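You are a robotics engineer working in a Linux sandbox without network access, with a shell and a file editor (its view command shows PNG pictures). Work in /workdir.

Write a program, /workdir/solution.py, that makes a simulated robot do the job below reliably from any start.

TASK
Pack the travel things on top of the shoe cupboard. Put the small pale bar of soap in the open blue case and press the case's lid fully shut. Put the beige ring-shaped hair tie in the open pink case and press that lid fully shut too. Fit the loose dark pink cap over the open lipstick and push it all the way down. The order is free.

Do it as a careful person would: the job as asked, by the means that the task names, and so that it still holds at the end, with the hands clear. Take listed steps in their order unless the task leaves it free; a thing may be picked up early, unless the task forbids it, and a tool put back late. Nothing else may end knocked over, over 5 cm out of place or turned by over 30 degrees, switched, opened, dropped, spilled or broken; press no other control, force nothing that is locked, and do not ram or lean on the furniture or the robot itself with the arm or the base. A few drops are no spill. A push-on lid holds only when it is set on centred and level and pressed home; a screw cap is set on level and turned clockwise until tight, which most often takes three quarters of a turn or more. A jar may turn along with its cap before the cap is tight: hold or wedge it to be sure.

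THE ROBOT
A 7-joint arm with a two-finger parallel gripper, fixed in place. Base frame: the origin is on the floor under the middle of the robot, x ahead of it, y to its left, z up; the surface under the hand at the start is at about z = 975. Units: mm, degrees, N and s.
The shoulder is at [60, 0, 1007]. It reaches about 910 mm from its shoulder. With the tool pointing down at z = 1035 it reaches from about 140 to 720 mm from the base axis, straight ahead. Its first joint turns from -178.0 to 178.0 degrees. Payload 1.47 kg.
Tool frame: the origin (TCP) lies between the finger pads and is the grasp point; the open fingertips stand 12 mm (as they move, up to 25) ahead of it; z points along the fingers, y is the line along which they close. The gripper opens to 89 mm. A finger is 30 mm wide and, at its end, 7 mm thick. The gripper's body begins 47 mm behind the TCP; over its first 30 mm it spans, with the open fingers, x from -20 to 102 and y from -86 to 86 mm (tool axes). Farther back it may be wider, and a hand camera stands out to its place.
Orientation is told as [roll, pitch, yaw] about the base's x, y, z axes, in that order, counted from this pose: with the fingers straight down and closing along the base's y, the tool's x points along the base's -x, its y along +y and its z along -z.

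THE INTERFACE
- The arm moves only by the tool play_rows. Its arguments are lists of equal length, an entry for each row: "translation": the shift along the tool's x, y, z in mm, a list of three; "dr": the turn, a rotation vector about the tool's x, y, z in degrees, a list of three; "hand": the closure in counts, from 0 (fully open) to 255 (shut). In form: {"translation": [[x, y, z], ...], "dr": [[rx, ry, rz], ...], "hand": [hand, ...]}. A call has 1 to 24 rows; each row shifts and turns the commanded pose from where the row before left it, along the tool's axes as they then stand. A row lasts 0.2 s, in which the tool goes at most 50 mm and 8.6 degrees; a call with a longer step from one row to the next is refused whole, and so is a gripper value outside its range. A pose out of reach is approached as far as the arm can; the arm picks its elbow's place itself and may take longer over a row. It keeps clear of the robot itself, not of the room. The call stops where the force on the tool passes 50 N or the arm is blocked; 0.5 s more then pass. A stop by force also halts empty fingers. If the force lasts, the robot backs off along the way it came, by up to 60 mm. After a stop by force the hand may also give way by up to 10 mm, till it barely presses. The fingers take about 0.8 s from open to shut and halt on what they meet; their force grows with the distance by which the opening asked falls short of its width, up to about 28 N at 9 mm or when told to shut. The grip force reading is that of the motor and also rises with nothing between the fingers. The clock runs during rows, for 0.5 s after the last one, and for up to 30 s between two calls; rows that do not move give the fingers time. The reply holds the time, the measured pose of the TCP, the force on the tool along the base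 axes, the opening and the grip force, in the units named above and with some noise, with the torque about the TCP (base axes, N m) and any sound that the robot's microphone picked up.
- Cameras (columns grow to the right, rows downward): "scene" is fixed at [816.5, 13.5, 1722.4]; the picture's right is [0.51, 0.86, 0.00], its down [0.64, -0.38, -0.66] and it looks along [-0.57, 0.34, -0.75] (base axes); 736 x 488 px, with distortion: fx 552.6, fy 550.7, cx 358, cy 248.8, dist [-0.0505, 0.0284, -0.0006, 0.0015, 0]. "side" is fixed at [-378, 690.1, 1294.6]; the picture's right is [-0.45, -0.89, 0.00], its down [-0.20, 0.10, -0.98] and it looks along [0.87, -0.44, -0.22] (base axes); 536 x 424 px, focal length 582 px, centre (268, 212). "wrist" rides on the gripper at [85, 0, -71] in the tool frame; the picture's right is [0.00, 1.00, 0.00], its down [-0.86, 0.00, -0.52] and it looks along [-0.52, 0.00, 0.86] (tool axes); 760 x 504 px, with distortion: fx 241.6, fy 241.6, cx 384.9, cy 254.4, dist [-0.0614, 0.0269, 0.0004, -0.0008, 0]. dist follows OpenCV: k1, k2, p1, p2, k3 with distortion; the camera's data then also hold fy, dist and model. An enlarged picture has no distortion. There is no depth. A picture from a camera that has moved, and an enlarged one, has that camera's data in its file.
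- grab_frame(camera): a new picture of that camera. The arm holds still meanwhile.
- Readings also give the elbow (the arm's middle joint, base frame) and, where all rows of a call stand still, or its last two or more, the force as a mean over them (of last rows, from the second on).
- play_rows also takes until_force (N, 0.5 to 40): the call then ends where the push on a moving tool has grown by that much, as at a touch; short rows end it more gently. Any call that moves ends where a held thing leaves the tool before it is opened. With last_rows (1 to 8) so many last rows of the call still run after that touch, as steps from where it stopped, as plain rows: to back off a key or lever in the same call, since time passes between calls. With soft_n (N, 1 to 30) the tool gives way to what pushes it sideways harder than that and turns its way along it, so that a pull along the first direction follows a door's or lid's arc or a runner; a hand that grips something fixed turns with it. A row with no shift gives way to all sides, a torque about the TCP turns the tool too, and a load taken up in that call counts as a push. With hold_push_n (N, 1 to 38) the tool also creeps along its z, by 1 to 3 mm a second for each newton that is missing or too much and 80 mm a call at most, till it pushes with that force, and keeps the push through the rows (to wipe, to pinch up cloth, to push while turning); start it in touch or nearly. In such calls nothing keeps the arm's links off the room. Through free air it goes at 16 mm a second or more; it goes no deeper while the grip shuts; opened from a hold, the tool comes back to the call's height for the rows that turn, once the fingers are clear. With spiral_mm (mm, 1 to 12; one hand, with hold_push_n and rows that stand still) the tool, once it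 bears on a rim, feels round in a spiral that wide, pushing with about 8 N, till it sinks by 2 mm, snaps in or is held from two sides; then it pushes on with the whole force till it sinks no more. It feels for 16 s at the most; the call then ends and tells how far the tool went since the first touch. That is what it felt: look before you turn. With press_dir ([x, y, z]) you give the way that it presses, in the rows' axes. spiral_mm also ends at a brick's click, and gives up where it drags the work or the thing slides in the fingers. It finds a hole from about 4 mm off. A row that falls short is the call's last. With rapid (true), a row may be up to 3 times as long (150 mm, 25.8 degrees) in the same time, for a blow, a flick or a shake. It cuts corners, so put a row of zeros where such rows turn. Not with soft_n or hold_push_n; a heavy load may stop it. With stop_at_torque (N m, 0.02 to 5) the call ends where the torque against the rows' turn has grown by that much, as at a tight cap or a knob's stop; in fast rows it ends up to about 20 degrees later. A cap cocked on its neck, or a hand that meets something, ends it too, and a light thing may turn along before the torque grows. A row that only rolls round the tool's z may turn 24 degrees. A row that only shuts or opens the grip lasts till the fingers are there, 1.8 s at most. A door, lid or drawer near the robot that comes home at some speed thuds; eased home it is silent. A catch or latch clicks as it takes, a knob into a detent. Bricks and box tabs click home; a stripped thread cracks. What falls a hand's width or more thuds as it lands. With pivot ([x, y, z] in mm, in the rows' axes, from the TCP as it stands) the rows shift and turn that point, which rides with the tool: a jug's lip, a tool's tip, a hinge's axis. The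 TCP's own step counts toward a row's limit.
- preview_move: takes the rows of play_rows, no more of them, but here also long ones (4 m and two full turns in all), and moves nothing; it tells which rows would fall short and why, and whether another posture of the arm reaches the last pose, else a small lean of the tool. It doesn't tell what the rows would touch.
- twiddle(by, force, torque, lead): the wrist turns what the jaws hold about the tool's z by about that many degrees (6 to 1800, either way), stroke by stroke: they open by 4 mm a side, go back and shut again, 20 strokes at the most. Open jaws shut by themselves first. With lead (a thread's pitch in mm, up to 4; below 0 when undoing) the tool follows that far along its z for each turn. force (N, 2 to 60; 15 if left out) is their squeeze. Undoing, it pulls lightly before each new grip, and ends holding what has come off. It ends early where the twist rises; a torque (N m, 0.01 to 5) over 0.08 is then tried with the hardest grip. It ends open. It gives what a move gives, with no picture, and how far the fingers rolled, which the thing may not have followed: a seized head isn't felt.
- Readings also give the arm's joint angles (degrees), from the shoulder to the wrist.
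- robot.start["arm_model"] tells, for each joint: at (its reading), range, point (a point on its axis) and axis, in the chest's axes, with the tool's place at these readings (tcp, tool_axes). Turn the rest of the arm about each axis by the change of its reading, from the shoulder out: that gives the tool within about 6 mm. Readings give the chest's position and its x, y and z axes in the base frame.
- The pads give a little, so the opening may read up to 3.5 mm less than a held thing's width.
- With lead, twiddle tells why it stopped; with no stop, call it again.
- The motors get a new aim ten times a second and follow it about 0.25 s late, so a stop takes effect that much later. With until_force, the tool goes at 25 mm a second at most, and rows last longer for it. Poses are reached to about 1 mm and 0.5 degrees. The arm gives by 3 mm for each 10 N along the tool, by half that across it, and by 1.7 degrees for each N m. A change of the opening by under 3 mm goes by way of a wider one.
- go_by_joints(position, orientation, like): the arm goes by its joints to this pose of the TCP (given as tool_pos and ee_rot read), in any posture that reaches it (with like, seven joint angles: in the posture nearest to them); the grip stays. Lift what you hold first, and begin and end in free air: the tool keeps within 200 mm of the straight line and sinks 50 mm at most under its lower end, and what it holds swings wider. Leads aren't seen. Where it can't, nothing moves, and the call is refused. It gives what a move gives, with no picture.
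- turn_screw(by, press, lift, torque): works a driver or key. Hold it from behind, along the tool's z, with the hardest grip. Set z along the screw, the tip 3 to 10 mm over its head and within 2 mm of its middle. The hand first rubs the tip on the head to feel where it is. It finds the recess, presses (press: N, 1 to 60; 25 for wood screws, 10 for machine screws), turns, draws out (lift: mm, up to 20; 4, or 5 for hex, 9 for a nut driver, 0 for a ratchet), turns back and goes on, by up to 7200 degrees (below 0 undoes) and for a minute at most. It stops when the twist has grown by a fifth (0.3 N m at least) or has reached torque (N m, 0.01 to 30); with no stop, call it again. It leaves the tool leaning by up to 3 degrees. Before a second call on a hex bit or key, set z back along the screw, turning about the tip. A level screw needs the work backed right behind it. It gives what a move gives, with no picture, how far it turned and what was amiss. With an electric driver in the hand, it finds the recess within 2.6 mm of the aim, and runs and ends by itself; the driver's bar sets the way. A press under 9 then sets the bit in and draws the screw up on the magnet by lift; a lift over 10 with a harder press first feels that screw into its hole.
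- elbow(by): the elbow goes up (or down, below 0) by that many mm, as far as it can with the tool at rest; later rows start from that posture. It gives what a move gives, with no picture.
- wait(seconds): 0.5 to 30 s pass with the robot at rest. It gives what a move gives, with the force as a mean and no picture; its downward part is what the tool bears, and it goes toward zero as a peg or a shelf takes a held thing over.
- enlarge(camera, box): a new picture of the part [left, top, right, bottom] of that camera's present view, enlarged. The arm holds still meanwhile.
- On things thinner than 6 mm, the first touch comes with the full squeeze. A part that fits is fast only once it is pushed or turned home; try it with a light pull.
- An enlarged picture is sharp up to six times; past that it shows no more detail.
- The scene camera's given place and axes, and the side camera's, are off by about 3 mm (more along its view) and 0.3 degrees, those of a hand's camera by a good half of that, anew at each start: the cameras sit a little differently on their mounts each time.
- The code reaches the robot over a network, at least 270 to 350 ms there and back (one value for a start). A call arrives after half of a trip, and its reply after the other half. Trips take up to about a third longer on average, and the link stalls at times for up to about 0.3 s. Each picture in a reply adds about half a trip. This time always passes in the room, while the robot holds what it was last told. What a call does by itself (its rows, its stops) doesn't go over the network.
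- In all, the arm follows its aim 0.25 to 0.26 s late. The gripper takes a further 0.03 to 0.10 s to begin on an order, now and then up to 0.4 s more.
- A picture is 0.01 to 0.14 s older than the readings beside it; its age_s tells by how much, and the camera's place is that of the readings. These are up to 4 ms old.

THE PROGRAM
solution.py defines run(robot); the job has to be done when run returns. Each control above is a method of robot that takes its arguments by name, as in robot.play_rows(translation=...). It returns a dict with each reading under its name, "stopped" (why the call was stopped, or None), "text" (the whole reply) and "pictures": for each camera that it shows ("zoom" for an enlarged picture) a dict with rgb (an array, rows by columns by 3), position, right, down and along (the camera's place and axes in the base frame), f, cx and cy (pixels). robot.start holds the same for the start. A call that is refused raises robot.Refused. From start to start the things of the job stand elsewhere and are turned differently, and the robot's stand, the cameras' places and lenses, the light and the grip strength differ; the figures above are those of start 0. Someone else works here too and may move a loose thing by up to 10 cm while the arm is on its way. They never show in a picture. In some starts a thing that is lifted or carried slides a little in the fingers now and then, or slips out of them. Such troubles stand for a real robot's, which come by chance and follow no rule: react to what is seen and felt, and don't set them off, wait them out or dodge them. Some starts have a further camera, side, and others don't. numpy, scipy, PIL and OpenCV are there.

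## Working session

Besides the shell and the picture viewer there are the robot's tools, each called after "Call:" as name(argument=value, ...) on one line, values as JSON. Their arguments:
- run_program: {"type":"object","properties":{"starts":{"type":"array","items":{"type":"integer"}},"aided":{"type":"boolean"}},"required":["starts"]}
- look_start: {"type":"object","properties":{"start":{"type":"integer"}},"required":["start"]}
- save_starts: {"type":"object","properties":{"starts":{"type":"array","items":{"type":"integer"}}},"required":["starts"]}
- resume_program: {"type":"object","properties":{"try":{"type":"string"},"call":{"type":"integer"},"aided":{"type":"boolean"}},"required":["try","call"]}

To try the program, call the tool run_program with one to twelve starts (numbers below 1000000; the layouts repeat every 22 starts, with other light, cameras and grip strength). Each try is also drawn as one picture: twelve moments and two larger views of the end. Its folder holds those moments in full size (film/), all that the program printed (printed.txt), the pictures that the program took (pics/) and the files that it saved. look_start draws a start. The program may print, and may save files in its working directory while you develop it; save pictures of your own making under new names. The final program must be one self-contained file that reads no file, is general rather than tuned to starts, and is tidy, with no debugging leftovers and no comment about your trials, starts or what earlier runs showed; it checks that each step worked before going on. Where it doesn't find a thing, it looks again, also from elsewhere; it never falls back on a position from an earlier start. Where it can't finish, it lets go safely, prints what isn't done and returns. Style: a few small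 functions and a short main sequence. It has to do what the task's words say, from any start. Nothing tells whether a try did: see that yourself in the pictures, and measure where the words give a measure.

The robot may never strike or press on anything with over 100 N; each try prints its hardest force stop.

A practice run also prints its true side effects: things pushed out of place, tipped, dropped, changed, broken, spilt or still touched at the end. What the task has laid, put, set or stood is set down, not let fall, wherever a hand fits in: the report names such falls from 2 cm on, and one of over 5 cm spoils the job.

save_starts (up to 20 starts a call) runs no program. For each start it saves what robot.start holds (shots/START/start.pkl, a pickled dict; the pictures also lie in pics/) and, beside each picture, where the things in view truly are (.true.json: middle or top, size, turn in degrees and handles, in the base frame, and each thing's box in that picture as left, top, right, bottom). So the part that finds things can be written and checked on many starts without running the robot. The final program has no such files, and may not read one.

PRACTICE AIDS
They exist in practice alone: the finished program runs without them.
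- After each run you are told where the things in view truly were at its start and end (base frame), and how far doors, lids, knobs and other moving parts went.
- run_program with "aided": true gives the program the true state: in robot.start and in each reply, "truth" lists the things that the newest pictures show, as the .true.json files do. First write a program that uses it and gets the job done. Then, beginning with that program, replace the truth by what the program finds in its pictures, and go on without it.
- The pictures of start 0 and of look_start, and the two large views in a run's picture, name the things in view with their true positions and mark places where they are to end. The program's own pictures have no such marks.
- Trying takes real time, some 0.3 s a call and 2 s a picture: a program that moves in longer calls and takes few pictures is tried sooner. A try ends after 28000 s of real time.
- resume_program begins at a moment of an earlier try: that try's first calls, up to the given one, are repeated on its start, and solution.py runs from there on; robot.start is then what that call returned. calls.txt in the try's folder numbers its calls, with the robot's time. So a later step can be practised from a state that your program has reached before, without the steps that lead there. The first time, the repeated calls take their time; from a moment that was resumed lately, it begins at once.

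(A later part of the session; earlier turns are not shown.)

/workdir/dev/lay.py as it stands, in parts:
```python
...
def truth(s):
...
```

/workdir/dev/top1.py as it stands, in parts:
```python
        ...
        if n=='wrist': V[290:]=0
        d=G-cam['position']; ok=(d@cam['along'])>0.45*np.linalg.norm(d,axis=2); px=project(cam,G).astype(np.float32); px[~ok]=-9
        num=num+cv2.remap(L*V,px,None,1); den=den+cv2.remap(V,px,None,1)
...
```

View /workdir/dev/t1.png

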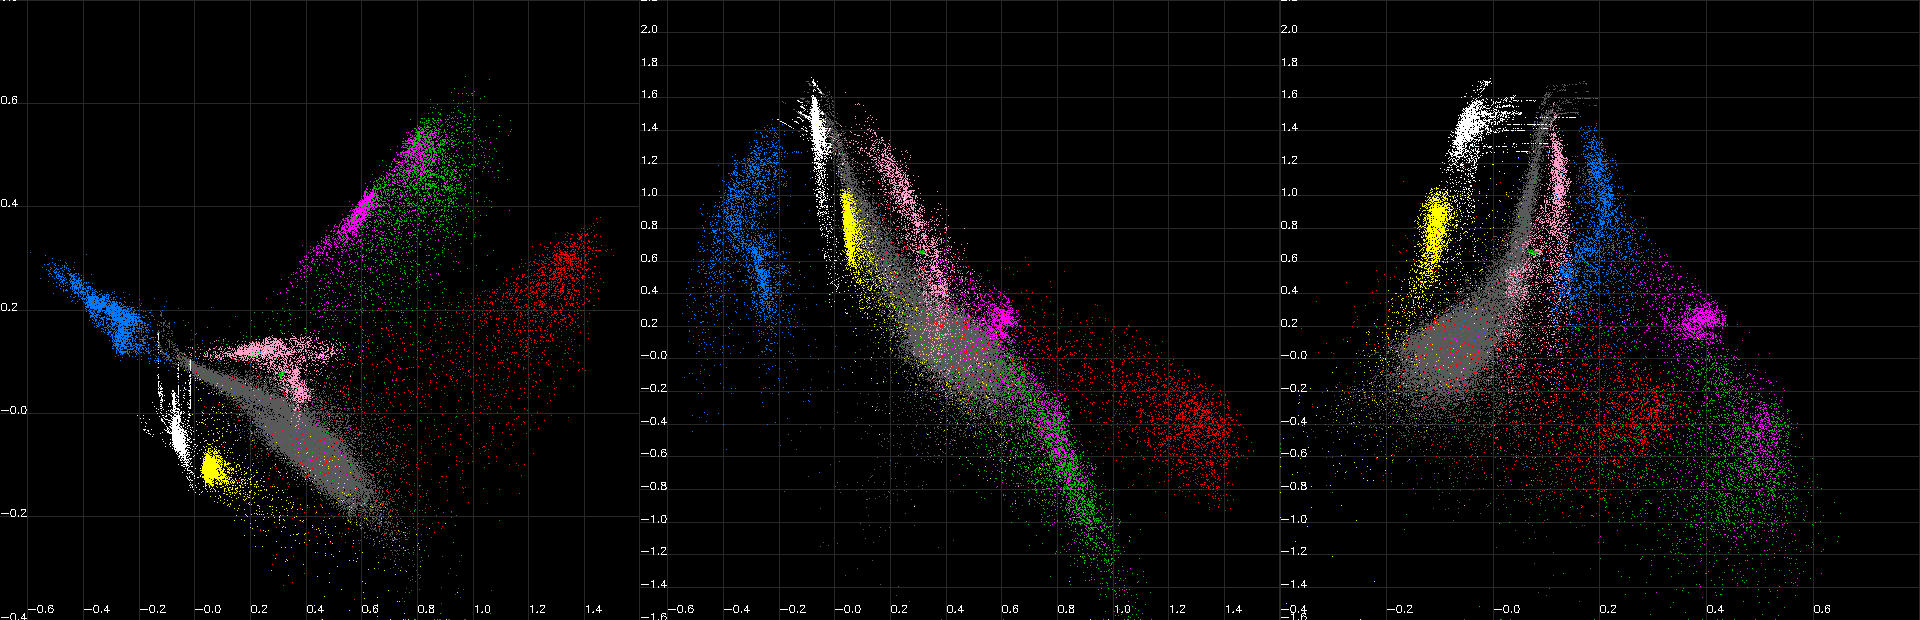

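```bash
cd /workdir; cat > dev/p1_geom.py <<'E'
"""Pack the soap and the hair tie into their cases, shut the lids and cap the lipstick."""
import cv2
import numpy as np
from scipy.spatial.transform import Rotation

TOP = 975.0                              # height of the cupboard's top
TOP_DEPTH = 360.0
SHOULDER = np.array([60.0, 0.0, 1007.0])
UP = np.array([0.0, 0.0, 1.0])
HOVER = 1145.0                           # TCP height at which hand and load clear all things
SOAP, TIE, CAP, LIPSTICK = "soap", "hair tie", "cap", "lipstick"
BLUE, PINK = "blue case", "pink case"
THINGS = (BLUE, PINK, LIPSTICK, CAP, SOAP, TIE)
RNG = np.random.default_rng(0)


class Setback(Exception):
    """A step did not work; the job looks again and starts that part anew."""


# ---------------------------------------------------------------- geometry
# A thing's place is [x, y, z of its foot, yaw, tilt]; for a case, tilt is the lid's angle.
# A hand pose is [x, y, z, heading of the camera's side, lean toward x, lean toward y].

def unit(angle):
    angle = np.radians(angle)
    return np.stack([np.cos(angle), np.sin(angle), 0 * angle], -1)


def wrap(angle):
    return (angle + 180) % 360 - 180


def azimuth(point):
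    return np.degrees(np.arctan2(point[1] - SHOULDER[1], point[0] - SHOULDER[0]))


def ring(length, width, radius, z):
    """The outline of a level rectangle with rounded corners."""
    corners = np.repeat([[1, 1, 0], [-1, 1, 0], [-1, -1, 0], [1, -1, 0]], 5, 0)
    arcs = unit(np.add.outer([0, 90, 180, 270], np.linspace(0, 90, 5)).ravel())
    return corners * [length / 2 - radius, width / 2 - radius, 0] + radius * arcs + z * UP


def rounds(*levels):
    """Circles about the upright axis, each given as (radius, height)."""
    return np.vstack([r * unit(np.arange(0, 360, 18.0)) + z * UP for r, z in levels])


HINGE = np.array([-34.0, 0.0, 38.0])     # in a case's axes, whose x points to its front
CASE_BODY = np.vstack([ring(64, 96, 13, 0), ring(68, 100, 15, 4), ring(68, 100, 15, 36)])
CASE_LID = np.vstack([ring(68, 100, 15, 36), ring(68, 100, 15, 40)])
SOAP_BODY = np.vstack([ring(47, 26, 5, 0), ring(53, 32, 8, 5), ring(53, 32, 8, 13), ring(47, 26, 5, 18)])
# The convex parts of each thing: (colour, corners, kind).
SHAPES = {
    BLUE: [("blue", CASE_BODY, "solid"), ("blue", CASE_LID, "lid")],
    PINK: [("pink", CASE_BODY, "solid"), ("pink", CASE_LID, "lid")],
    SOAP: [("pale", SOAP_BODY, "solid")],
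    TIE: [("beige", rounds((21.7, 1), (22.7, 3), (21.7, 5)), "solid"), ("beige", rounds((16.5, 3)), "hole")],
    CAP: [("plum", rounds((10.5, 0), (10.5, 40), (9, 41.7)), "solid")],
    LIPSTICK: [("red", rounds((6, 44), (6, 56), (2, 66)), "solid"),
               ("plum", rounds((10.8, 0), (10.8, 29.5)), "solid")],
}
# A circle (radius, height) that lies within each thing whichever way it is turned.
CORES = {BLUE: (25, 30), PINK: (25, 30), SOAP: (11, 12), TIE: (20, 4), CAP: (6, 25), LIPSTICK: (3, 52)}


def placed(name, places):
    """The parts of a thing at each of many places: (colour, corners by place, kind)."""
    places = np.atleast_2d(places)
    turn = Rotation.from_euler("z", places[:, 3:4], degrees=True).as_matrix().transpose(0, 2, 1)
    tilt = Rotation.from_euler("y", -places[:, 4:5], degrees=True).as_matrix().transpose(0, 2, 1)
    for colour, corners, kind in SHAPES[name]:
        if kind == "lid":
            corners = (corners - HINGE) @ tilt + HINGE
        elif name not in (BLUE, PINK):
            corners = corners @ tilt
        yield colour, corners @ turn + places[:, None, :3], kind


def hand_pose(point, heading, pitch=0.0):
    """The pose whose fingers lean by pitch toward the camera's side."""
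    heading = azimuth(point) + wrap(heading - azimuth(point))
    return np.array([*point, heading, *(pitch * unit(heading)[:2])])


def tool_axes(pose):
    level = np.column_stack([unit(pose[3]), unit(pose[3] - 90), -UP])
    return Rotation.from_rotvec([pose[5], -pose[4], 0], degrees=True).as_matrix() @ level


def fingertip(gap):
    """How far the fingertips stand ahead of the TCP."""
    return np.sqrt(55 ** 2 - max(gap / 2 - 9, 0) ** 2) - 30


def hand_boxes(gap):
    """The hand as boxes [low corner, high corner] in tool axes: pads first, camera and wrist last."""
    tip, side = fingertip(gap), gap / 2
    finger = [[[-15, side, tip - 40], [15, side + 7, tip]], [[-9, side, tip - 42], [9, side + 13.5, tip - 9]],
              [[-15, side, -60], [15, side + 17, tip - 40]], [[-15, side, -60], [15, side + 27, tip - 50]],
              [[-15, 0, -75], [15, min(side + 48, 86), min(tip - 60, -40)]]]
    boxes = [b for low, high in finger
             for b in ([low, high], [[low[0], -high[1], low[2]], [high[0], -low[1], high[2]]])]
    boxes += [[[-24, -52, -80], [24, 52, -46]], [[-38, -52, -180], [38, 52, -80]],
              [[-56, -25, -118], [-28, 25, -81]], [[35, -6, -126], [85, 6, -86]],
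              [[76, -14, -98], [111, 14, -64]], [[-60, -60, -300], [60, 60, -180]]]
    return np.array(boxes, float)


def box_corners(boxes):
    pick = np.array(list(np.ndindex(2, 2, 2)))
    return boxes[:, pick, [0, 1, 2]]

E
cat > dev/p2_see.py <<'E'

# ---------------------------------------------------------------- seeing
# Colours are ranges of redness, log(R/G), and of tint, which is 0 on the wood and in its glare.
COLOURS = {
    "wood": ((0.2, 0.9), (-0.09, 0.09)), "blue": ((-1.0, -0.14), (-0.1, 0.3)),
    "pink": ((0.1, 0.58), (0.06, 0.28)), "pale": ((-0.25, 0.02), (-0.3, 0.0)),
    "beige": ((0.0, 0.3), (-0.35, -0.06)), "plum": ((0.35, 1.02), (0.27, 1.2)),
    "red": ((0.95, 2.0), (0.25, 1.0)),
}


def chroma(logs):
    redness = logs[..., 0] - logs[..., 1]
    return redness, logs[..., 2] - logs[..., 1] + 0.36 * redness - 0.08


def white_point(pictures):
    """A camera's colour cast, from the bright greys and the wood that its pictures show."""
    pixels = np.vstack([cv2.blur(p["rgb"], (3, 3))[::4, ::4].reshape(-1, 3) for p in pictures]).astype(float)
    pixels = pixels[pixels.max(1) < 245]
    bright = pixels[pixels.sum(1) > np.median(pixels.sum(1))]
    white = np.ones(3)
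    for _ in range(3):
        white = np.median(bright[(bright / white).min(1) > 0.65 * (bright / white).max(1)], 0)
        white /= white.mean()
    redness, tint = chroma(np.log(pixels / white + 5))
    white[2] *= np.exp(np.median(tint[(redness > 0.3) & (redness < 0.7)]))
    return white


class View:
    """A picture with its camera; hidden lists convex things, by their corners, that block the view."""

    def __init__(self, picture, white, hidden=()):
        self.cam = picture
        self.eye = np.array(picture["position"])
        self.logs = np.log(cv2.GaussianBlur(picture["rgb"].astype(np.float32), (0, 0), 0.8) / white + 5)
        self.logs = self.logs.astype(np.float32)
        self.free = np.ones(self.logs.shape[:2], np.float32)
        for corners in hidden:
            hull = cv2.convexHull(self.project(corners).astype(np.float32))
            cv2.fillConvexPoly(self.free, hull.round().astype(np.int32), 0)
        self.free = cv2.erode(self.free, np.ones((7, 7)))
        self.maps = {}

    def project(self, points):
        cam, rays = self.cam, points - self.eye
        depth = np.maximum(rays @ cam["along"], 1.0)
        x, y = (np.clip(rays @ cam[axis] / depth, -2.5, 2.5) for axis in ("right", "down"))
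        if cam.get("dist") is not None:
            k1, k2, p1, p2, k3 = cam["dist"]
            r = x * x + y * y
            gain = 1 + r * (k1 + r * (k2 + r * k3))
            x, y = x * gain + 2 * p1 * x * y + p2 * (r + 2 * x * x), y * gain + p1 * (r + 2 * y * y) + 2 * p2 * x * y
        return np.stack([cam["f"] * x + cam["cx"], cam.get("fy", cam["f"]) * y + cam["cy"]], -1)

    def likeness(self, colour):
        """For each pixel, from 0 to 1, how well it has that colour."""
        if colour not in self.maps:
            inside = [np.clip(np.minimum(value - low, high - value) / soft + 0.5, 0, 1)
                      for value, (low, high), soft in zip(chroma(self.logs), COLOURS[colour], (0.08, 0.06))]
            self.maps[colour] = inside[0] * inside[1] * self.free
        return self.maps[colour]

    def contrast(self, colour, corners, kind, blur):
        """How sharply the outlines of a convex part bound its colour: summed, length in view, whole length."""
        flat = self.project(corners).astype(np.float32)
        extreme = (flat @ unit(np.arange(0, 360, 15.0))[:, :2].T.astype(np.float32)).argmax(1)
        hull = np.take_along_axis(flat, extreme[..., None], 1)
        sides = np.roll(hull, -1, 1) - hull
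        spots = (hull[:, :, None] + sides[:, :, None] * np.float32([[1 / 6], [0.5], [5 / 6]])).reshape(len(hull), -1, 2)
        sides = np.repeat(sides, 3, 1)
        lengths = np.hypot(sides[..., 0], sides[..., 1]) + 1e-6
        pixels = max(1.0, blur * self.cam["f"] / np.linalg.norm(corners[0, 0] - self.eye))
        out = sides[..., ::-1] * np.float32([1, -1]) * ((-pixels if kind == "hole" else pixels) / lengths)[..., None]
        step = np.linalg.norm(sample(self.logs, spots - out) - sample(self.logs, spots + out), axis=-1)
        inner, outer = (sample(self.likeness(colour), spots + k * out) for k in (-1.5, 1.5))
        seen = lengths * sample(self.free, spots - out) * sample(self.free, spots + out)
        return (seen * inner * (1 - 0.7 * outer) * step / (step + 0.25)).sum(1), seen.sum(1), lengths.sum(1)


def sample(image, spots):
    return cv2.remap(image, spots.astype(np.float32), None, cv2.INTER_LINEAR)


def support(name, places, views, blur):
    """For each place: how well the views show the thing there, and what share of it is in view."""
    shown, seen, whole = sum(np.array(view.contrast(*part, blur))
                             for part in placed(name, places) for view in views)
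    return shown / (0.8 * seen + 0.2 * whole), seen / whole


def fit(name, seeds, spread, views, finest=0.6):
    """Breed the best place from the seeds, in ever finer steps; return it with its support."""
    best, size = np.atleast_2d(seeds), max(spread[:2])
    while size > finest / 8:
        trials = best[RNG.integers(len(best), size=max(160, 4 * len(best)))]
        trials = trials + RNG.normal(size=trials.shape) * spread * size / max(spread[:2])
        trials = np.vstack([best, trials])
        scores = support(name, trials, views, np.clip(0.7 * size, finest, 2 if name == TIE else 5))[0]
        best = trials[np.argsort(-scores)[:max(10, len(best) // 3)]]
        size *= 0.78
    return best[0], support(name, best[:1], views, 1.5)[0][0]


def search(name, views, cells, tilt):
    """Look for a thing on all these cells of the top."""
    core = cells[:, None] + rounds(CORES[name])[::2]
    spots = [view.project(core) for view in views]
    like = sum(sample(view.likeness(SHAPES[name][0][0]), s).sum(1) for view, s in zip(views, spots))
    seen = sum(sample(view.free, s).sum(1) for view, s in zip(views, spots))
    cells = cells[np.argsort(-like / (seen + 5))[:200]]
    seeds = np.column_stack([cells, RNG.uniform(0, 360, len(cells)), np.full(len(cells), tilt)])
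    return fit(name, seeds, np.array([6, 6, 0, 25, 0]), views)

E
cat > dev/ev1.py <<'E'
import sys,glob,pickle,time
exec(open('/workdir/dev/p1_geom.py').read()+open('/workdir/dev/p2_see.py').read())
def tplaces(T):
    o={}; cases=sorted([t for t in T if 'case' in t['name']],key=lambda t:t['centre'][0]-t['centre'][1])
    for n,t in zip([PINK,BLUE],cases): o[n]=np.array([*t['centre'][:2],TOP,t['yaw']-90,100])
    for t in T:
        n={'guest soap':SOAP,'hair tie':TIE,'lipstick cap':CAP,'lipstick':LIPSTICK}.get(t['name'])
        if n: o[n]=np.array([*t['centre'][:2],TOP,t['yaw'],0])
    return o
def load(f):
    return pickle.load(open(f,'rb'))
def mkview(f,w):
    cam,r,_=load(f); R=Rotation.from_euler('xyz',r['ee_rot'],degrees=True).as_matrix()@np.diag([-1,1,-1])
    return View(cam,w,box_corners(hand_boxes(r['finger_gap'])[:11])@R.T+r['tool_pos'])
def err(n,p,t):
    a=wrap(p[3]-t[3]) if 'case' in n else wrap(2*(p[3]-t[3]))/2 if n==SOAP else 0
    return np.hypot(*(p-t)[:2]),a
def draw(v,P):
    im=v.cam['rgb'][:,:,::-1].copy(); im[v.free==0]//=2
    for n,p in P.items():
        for c,co,k in placed(n,p): cv2.polylines(im,[(cv2.convexHull(v.project(co[0]).astype(np.float32))*16).astype(np.int32)],True,(0,255,0),1,cv2.LINE_AA,4)
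    return im
if __name__=='__main__':
  U,V=np.meshgrid(np.arange(340,790,4.),np.arange(-300,430,4.)); cells=U.reshape(-1,1)*unit(45.)+V.reshape(-1,1)*unit(-45.)+TOP*UP
  for s in range(1,13):
    d=f'/workdir/runs/007_start{s}'; T=tplaces(load(d+'/truth.pk')); w=white_point([load(f'{d}/survey{i}.pkl')[0] for i in range(3)])
    views=[mkview(f'{d}/survey{i}.pkl',w) for i in range(3)]; t0=time.time(); o=f'{s:2d}'; P={}
    for n in THINGS:
        c=cells if n!=CAP else cells[np.linalg.norm(cells-P[LIPSTICK][:3],axis=1)>25]
        p,sc=search(n,views,c,100 if 'case' in n else 0); P[n]=p
        o+=' | %s %.2f '%(n[:4],sc)+('%.1f %.0f'%err(n,p,T[n]) if n in T else '?')
    print(o,'%.1fs'%(time.time()-t0))
    if s==4: cv2.imwrite('/workdir/dev/t1.png',np.hstack([draw(v,P) for v in views[1:]]))
E
python dev/ev1.py
```

```text
 1 | blue 0.40 0.6 -2 | pink 0.33 2.1 -0 | lips 0.21 1.3 0 | cap 0.61 1.5 0 | soap 0.74 1.1 2 | hair 0.51 1.2 0 1.4s
 2 | blue 0.38 4.6 1 | pink 0.33 5.2 -0 | lips 0.30 5.5 0 | cap 0.60 4.0 0 | soap 0.69 4.1 1 | hair 0.55 4.3 0 1.3s
 3 | blue 0.42 4.8 -1 | pink 0.38 4.5 0 | lips 0.22 1.4 0 | cap 0.55 1.8 0 | soap 0.63 3.4 -2 | hair 0.53 1.6 0 1.3s
 4 | blue 0.40 0.4 0 | pink 0.43 0.4 -0 | lips 0.25 3.3 0 | cap 0.65 0.2 0 | soap 0.22 574.6 35 | hair 0.73 0.9 0 1.4s
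 5 | blue 0.37 2.6 0 | pink 0.31 3.6 2 | lips 0.28 2.5 0 | cap 0.53 1.8 0 | soap 0.64 1.9 0 | hair 0.62 1.5 0 1.4s
 6 | blue 0.40 4.6 0 | pink 0.33 2.4 -3 | lips 0.29 3.2 0 | cap 0.45 4.0 0 | soap 0.55 5.2 1 | hair 0.13 162.9 0 1.4s
 7 | blue 0.35 3.9 0 | pink 0.33 0.2 1 | lips 0.30 2.1 0 | cap 0.52 1.2 0 | soap 0.47 0.4 -5 | hair 0.61 1.8 0 1.4s
 8 | blue 0.28 1.9 3 | pink 0.35 1.0 -1 | lips 0.28 0.9 0 | cap 0.51 2.5 0 | soap 0.56 2.6 0 | hair 0.61 1.6 0 1.4s
 9 | blue 0.44 3.0 -0 | pink 0.41 2.3 0 | lips 0.35 2.5 0 | cap 0.63 2.5 0 | soap 0.49 3.5 3 | hair 0.76 1.7 0 1.5s
10 | blue 0.39 1.7 0 | pink 0.40 0.9 -1 | lips 0.39 2.5 0 | cap 0.61 2.5 0 | soap 0.76 2.6 -2 | hair 0.81 2.5 0 1.4s
11 | blue 0.31 4.4 -1 | pink 0.33 3.3 1 | lips 0.30 1.9 0 | cap 0.52 1.1 0 | soap 0.15 98.9 18 | hair 0.73 2.1 0 1.4s
12 | blue 0.38 2.3 -0 | pink 0.34 0.1 -2 | lips 0.34 1.5 0 | cap 0.56 2.5 0 | soap 0.18 542.1 38 | hair 0.74 2.3 0 1.4s
```

View /workdir/dev/t1.png

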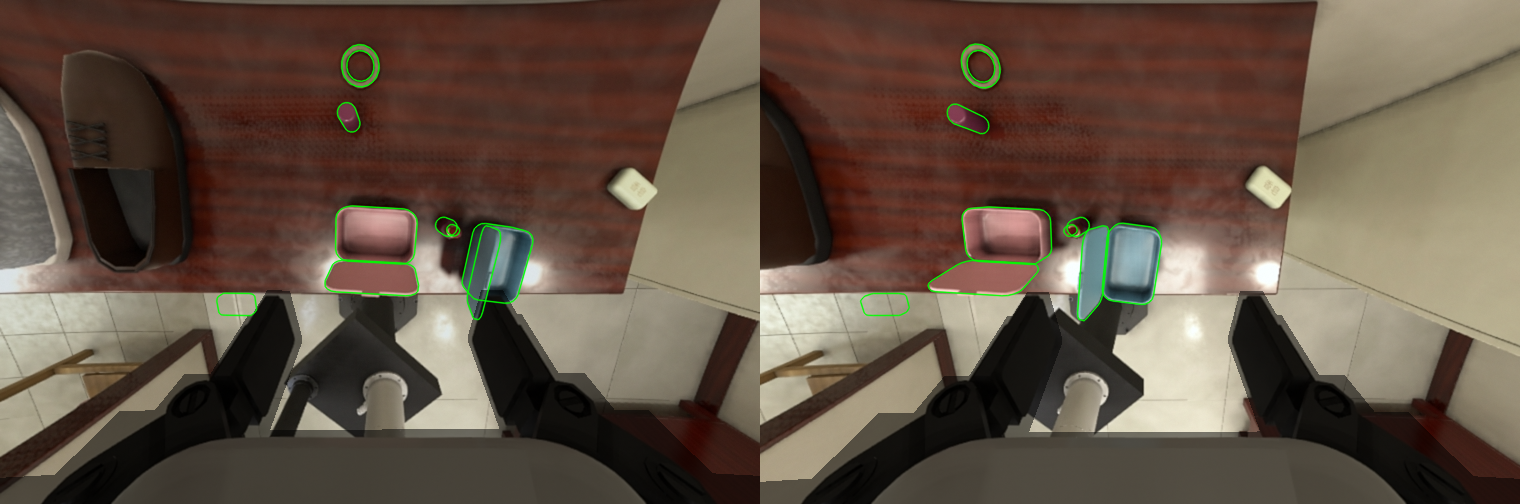

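```bash
cd /workdir; cat > dev/p3_top.py <<'E'

def grid(origin, along, first, second, step):
    """Points on the plane of the top, spanning two ranges: along a direction and to its right."""
    a, b = np.meshgrid(np.arange(*first, step), np.arange(*second, step))
    return np.multiply.outer(a, unit(along)) + np.multiply.outer(b, unit(along - 90)) + [*origin[:2], TOP]


def woodiness(views, cells):
    """For each cell, the best likeness to wood that any view shows there."""
    return np.max([sample(view.likeness("wood"), view.project(cells)) for view in views], 0)


class Top:
    """The cupboard's top: the direction of the wall, and its edges measured from the shoulder."""

    def __init__(self, views):
        cells = grid(SHOULDER, 0.0, (-900, 900), (-900, 900), 6.0)
        wood = cells[(woodiness(views, cells) > 0.5) & (np.linalg.norm(cells - SHOULDER, axis=2) < 900)] - SHOULDER
        strip = np.concatenate([[-1] * 6, [1] * 6, [0.3] * (int(TOP_DEPTH / 5) - 12), [1] * 6, [-1] * 6])
        angles = np.arange(-180, 180, 1.0)
        votes = np.array([np.convolve(np.histogram(wood @ unit(a), np.arange(100, 900, 5))[0], strip, "valid")
                          for a in angles])
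        turn, shift = np.unravel_index(votes.argmax(), votes.shape)
        self.facing, self.front = angles[turn], 130.0 + 5 * shift
        self.out, self.right = unit(self.facing), unit(self.facing - 90)
        self.back = self.front + TOP_DEPTH
        on_top = np.abs(wood @ self.out - self.front - TOP_DEPTH / 2) < TOP_DEPTH / 2
        counts, marks = np.histogram(wood[on_top] @ self.right, np.arange(-900, 900, 12))
        self.ends = marks[np.flatnonzero(counts > 40)[[0, -1]]] + [0, 12]
        self.cells = grid(SHOULDER, self.facing, (self.front + 10, self.back - 10), self.ends, 4.0)

E
cat > dev/ev2.py <<'E'
import sys; sys.path.insert(0,'/workdir/dev')
from ev1 import *
exec(open('/workdir/dev/p3_top.py').read())
for s in range(40):
    st=load(f'/workdir/shots/{s}/start.pkl'); P=st['pictures']; H=box_corners(hand_boxes(88)[:11])@np.diag([-1,1,-1])+st['tool_pos']
    t=Top([View(P['scene'],white_point([P['scene']])),View(P['wrist'],white_point([P['wrist']]),H)])
    print(s,t.facing,t.front+42,t.ends+42,end=' | ')
print()
ims=[]
for s in range(1,13):
    d=f'/workdir/runs/007_start{s}'; T=tplaces(load(d+'/truth.pk')); w=white_point([load(f'{d}/survey{i}.pkl')[0] for i in range(3)])
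    views=[mkview(f'{d}/survey{i}.pkl',w) for i in range(3)]; t=Top(views); o=f'{s:2d} {t.facing} {t.front+42} {t.ends+42}'
    cells=t.cells.reshape(-1,3); cells=cells[np.linalg.norm(cells-SHOULDER,axis=1)<800]
    for n in (SOAP,TIE):
        p,sc=search(n,views,cells,0); o+=' | %s %.2f '%(n[:4],sc)+('%.1f %.0f'%err(n,p,T[n]) if n in T else '?')
    o+=' || '
    for i in range(6):
        if not glob.glob(f'{d}/near{i}.pkl'): continue
        v=mkview(f'{d}/near{i}.pkl',w); tp=np.array(load(f'{d}/near{i}.pkl')[1]['tool_pos']); n=min(T,key=lambda n:np.hypot(*(T[n]-[*tp,0,0])[:2]))
        p,sc=fit(n,T[n]+[3,-3,0,5,0],np.array([5,5,0,8,0]),[v]); o+=' %s %.2f %.1f %.0f|'%(n[:4],sc,*err(n,p,T[n]))
    print(o)
    L=[sample(v.likeness('wood'),v.project(t.cells)) for v in views]
    lg=[sample(v.logs,v.project(t.cells)) for v in views]; a,c=chroma(cv2.blur(lg[0],(3,3)))
    im=np.hstack([np.dstack(L)*255,np.dstack([np.max(L,0)]*3)*255,np.dstack([a*400,128+c*600,a*0])]).clip(0,255).astype(np.uint8); ims.append(np.vstack([np.zeros((330-len(im),im.shape[1],3),np.uint8),im]))
cv2.imwrite('/workdir/dev/t1.png',np.vstack([np.hstack(ims[:6]),np.hstack(ims[6:])]))
E
python dev/ev2.py
```

```text
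0 45.0 387.0 [-510  318] | 1 45.0 432.0 [-606  366] | 2 46.0 337.0 [-414  366] | 3 46.0 382.0 [-414  354] | 4 46.0 432.0 [-402  426] | 5 46.0 387.0 [-462  318] | 6 45.0 337.0 [-282  414] | 7 45.0 387.0 [-438  366] | 8 45.0 392.0 [-90 414] | 9 45.0 387.0 [-438  354] | 10 45.0 432.0 [-438  318] | 11 44.0 387.0 [-402  306] | 12 -17.0 192.0 [-666  786] | 13 46.0 387.0 [-462  366] | 14 45.0 387.0 [-222  366] | 15 44.0 432.0 [-438  342] | 16 45.0 377.0 [-690  306] | 17 45.0 392.0 [-162  306] | 18 45.0 377.0 [-198  414] | 19 45.0 327.0 [-126  366] | 20 46.0 387.0 [-654  318] | 21 45.0 397.0 [-726  426] | 22 44.0 377.0 [-534  306] | 23 45.0 432.0 [-642  366] | 24 45.0 332.0 [-414  354] | 25 46.0 382.0 [-414  378] | 26 45.0 432.0 [-414  414] | 27 44.0 382.0 [-306  306] | 28 45.0 337.0 [-762  414] | 29 45.0 377.0 [-678  378] | 30 46.0 382.0 [-534  414] | 31 45.0 382.0 [-690  366] | 32 45.0 427.0 [-546  306] | 33 46.0 387.0 [-666  318] | 34 -14.0 222.0 [-642  846] | 35 44.0 382.0 [-258  354] | 36 45.0 387.0 [-174  354] | 37 45.0 432.0 [-426  354] | 38 45.0 392.0 [-654  306] | 39 -8.0 172.0 [-582  822] | 
 1 45.0 437.0 [-582  354] | soap 0.74 1.1 2 | hair 0.51 1.1 0 ||  soap 0.73 0.3 -0| hair 0.75 1.3 0| lips 0.43 1.9 0| pink 0.45 2.2 -0| blue 0.56 1.1 -1| cap 0.66 1.1 0|
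 2 45.0 342.0 [-618  354] | soap 0.69 4.0 1 | hair 0.55 4.3 0 ||  soap 0.53 5.0 -3| hair 0.64 4.9 0| lips 0.48 3.3 0| pink 0.48 3.9 -2| cap 0.68 4.1 0| blue 0.48 3.8 -0|
 3 45.0 387.0 [-606  354] | soap 0.63 3.4 -2 | hair 0.53 1.5 0 ||  soap 0.84 3.5 0| hair 0.70 2.3 0| lips 0.49 3.6 0| pink 0.46 2.7 2| cap 0.67 2.1 0| blue 0.47 2.1 -1|
 4 45.0 437.0 [-426  414] | soap 0.57 1.7 -1 | hair 0.73 0.9 0 ||  soap 0.80 1.0 -1| hair 0.85 2.1 0| lips 0.33 1.3 0| pink 0.49 1.9 1| cap 0.76 2.0 0| blue 0.51 0.6 0|
 5 45.0 387.0 [-486  306] | soap 0.65 1.8 0 | hair 0.62 1.6 0 ||  soap 0.81 0.9 2| hair 0.72 0.3 0| lips 0.40 0.4 0| pink 0.45 1.7 -2| blue 0.51 1.8 0| cap 0.65 0.9 0|
 6 45.0 337.0 [-582  402] | soap 0.55 5.2 1 | hair 0.14 214.4 0 ||  soap 0.88 1.4 -1| hair 0.85 3.2 0| lips 0.51 1.5 0| blue 0.37 5.3 -1| pink 0.39 3.0 0| cap 0.71 1.7 0|
 7 45.0 387.0 [-582  366] | soap 0.47 0.5 -5 | hair 0.61 1.8 0 ||  soap 0.54 1.5 -6| hair 0.73 2.1 0| lips 0.47 3.8 0| pink 0.53 1.8 0| cap 0.68 1.8 0| blue 0.50 3.0 -1|
 8 45.0 387.0 [-570  402] | soap 0.56 2.7 0 | hair 0.61 1.6 0 ||  soap 0.85 1.2 -2| hair 0.79 1.5 0| lips 0.51 1.6 0| blue 0.64 1.5 -0| pink 0.50 0.6 -1| cap 0.68 1.0 0|
 9 45.0 387.0 [-474  354] | soap 0.49 3.6 2 | hair 0.76 1.6 0 ||  soap 0.69 2.0 -0| hair 0.84 1.4 0| lips 0.50 2.6 0| pink 0.45 0.2 0| cap 0.69 0.6 0| blue 0.55 2.1 1|
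10 46.0 437.0 [-594  318] | soap 0.76 2.5 -2 | hair 0.82 2.5 0 ||  soap 0.86 2.3 -1| hair 0.87 0.7 0| lips 0.46 0.9 0| blue 0.54 1.4 1| pink 0.41 0.8 -2| cap 0.68 0.9 0|
11 45.0 387.0 [-474  306] | soap 0.40 4.0 2 | hair 0.73 2.0 0 ||  soap 0.64 2.4 -0| hair 0.82 1.5 0| lips 0.49 1.7 0| blue 0.47 3.4 -0| pink 0.47 1.4 -1| cap 0.66 1.7 0|
12 45.0 437.0 [-582  354] | soap 0.65 1.9 -0 | hair 0.74 2.3 0 ||  soap 0.85 0.7 -0| hair 0.82 1.1 0| lips 0.48 1.2 0| pink 0.37 0.9 -2| blue 0.54 1.7 -0| cap 0.63 1.5 0|
```

View /workdir/dev/t1.png

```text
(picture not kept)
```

```bash
cd /workdir; cat > dev/ev3.py <<'E'
import sys; sys.path.insert(0,'/workdir/dev')
from ev1 import *
out=[];ims=[]
for s in range(1,13):
    d=f'/workdir/runs/007_start{s}'; T=tplaces(load(d+'/truth.pk')); w=white_point([load(f'{d}/survey{i}.pkl')[0] for i in range(3)])
    A=[];b=[]
    for f in sorted(glob.glob(d+'/near*.pkl')+glob.glob(d+'/survey*.pkl')):
        v=mkview(f,w); r=load(f)[1]; R=Rotation.from_euler('xyz',r['ee_rot'],degrees=True).as_matrix()@np.diag([-1,1,-1])
        for n,h in [(SOAP,9),(TIE,3),(CAP,25),(BLUE,40),(PINK,40)]:
            if n not in T or support(n,T[n][None],[v],1)[1][0]<0.9 or np.linalg.norm(T[n][:3]-v.eye)>420: continue
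            p,sc=fit(n,T[n],np.array([4,4,0,4,0]),[v])
            if sc<0.35: continue
            ray=T[n][:3]+h*UP-v.eye; M=(np.eye(3)-np.outer(ray,UP)/ray[2])[:2]
            K=np.array([[0,ray[2],-ray[1]],[-ray[2],0,ray[0]],[ray[1],-ray[0],0]])
            A.append(np.hstack([M@R,M@K@R*np.pi/180])); b.append((T[n]-p)[:2])
    A=np.vstack(A);b=np.hstack(b); x=np.linalg.lstsq(np.vstack([A,np.diag([0,0,0,3,3,3.])]),np.hstack([b,np.zeros(6)]),rcond=None)[0]; x3=np.linalg.lstsq(A[:,:3],b,rcond=None)[0]
    print(s,len(b),x.round(2),'rms',(A@x-b).std().round(2),'| t only',x3.round(1),(A[:,:3]@x3-b).std().round(2),'raw',np.sqrt((b**2).mean()).round(2)); out.append((x,x3))
    if s in(2,5):
        v=mkview(d+'/survey2.pkl',w); r=load(d+'/survey2.pkl')[1]; R=Rotation.from_euler('xyz',r['ee_rot'],degrees=True).as_matrix()@np.diag([-1,1,-1]); print(r['finger_gap'],R.T@(v.eye-r['tool_pos']))
        v.eye=v.eye+R@x[:3]; im=cv2.resize((255*(v.cam['rgb'][260:420,160:600,::-1]/255.)**.5).astype(np.uint8),None,fx=4,fy=4,interpolation=cv2.INTER_CUBIC)
        for c in box_corners(hand_boxes(r['finger_gap'])[:4])@R.T+r['tool_pos']: cv2.polylines(im,[cv2.convexHull(((v.project(c)-[160,260]+.5)*4).astype(np.int32))],True,(0,255,0),1)
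        ims.append(im)
cv2.imwrite('/workdir/dev/t1.png',np.vstack(ims)); pickle.dump(out,open('/workdir/dev/he.pk','wb'))
E
python dev/ev3.py
```

```text
1 52 [-1.47 -0.62  0.76 -0.23  0.17  0.  ] rms 0.7 | t only [-0.6  0.5  0.7] 0.77 raw 0.89
2 46 [-3.54 -1.63 -2.71 -0.08  0.14  0.03] rms 0.71 | t only [-3.  -1.3 -2.4] 0.74 raw 3.28
88.5 [ 85.93680761   0.4278245  -69.40095147]
3 52 [-4.46 -0.19  0.41  0.25  0.36  0.33] rms 0.8 | t only [-2.7 -2.2  1. ] 1.01 raw 2.48
4 46 [-0.92  2.07  0.45  0.31  0.06  0.06] rms 0.63 | t only [-0.6  0.4  0.3] 0.74 raw 0.91
5 40 [-0.44 -1.82  1.33 -0.35 -0.08 -0.1 ] rms 0.6 | t only [-0.7  0.1  0.7] 0.7 raw 0.88
88.5 [ 8.61672935e+01  4.33594825e-03 -7.02863963e+01]
6 50 [ 5.06  1.14 -4.02  0.18 -0.08  0.1 ] rms 1.12 | t only [ 4.8  0.  -4.5] 1.16 raw 3.24
7 44 [-4.65 -0.48  3.16 -0.05  0.41  0.14] rms 0.8 | t only [-2.9 -0.5  3.9] 0.86 raw 2.07
8 54 [ 1.15 -0.4  -2.41 -0.04  0.12 -0.15] rms 0.65 | t only [ 1.8  0.  -2.2] 0.71 raw 1.31
9 44 [ 0.67  0.15  0.28 -0.07  0.18 -0.06] rms 0.88 | t only [1.4 0.6 0.8] 0.91 raw 1.65
10 36 [-0.32 -0.25 -2.08 -0.2   0.36  0.  ] rms 0.69 | t only [ 1.4  0.8 -1.7] 0.74 raw 1.35
11 42 [ 1.53  1.9  -3.7  -0.01  0.02 -0.12] rms 1.04 | t only [ 1.6  2.2 -3.6] 1.06 raw 2.04
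12 38 [-0.12  0.05 -2.55  0.18  0.27 -0.15] rms 0.72 | t only [ 1.1 -0.6 -2. ] 0.75 raw 1.44
```

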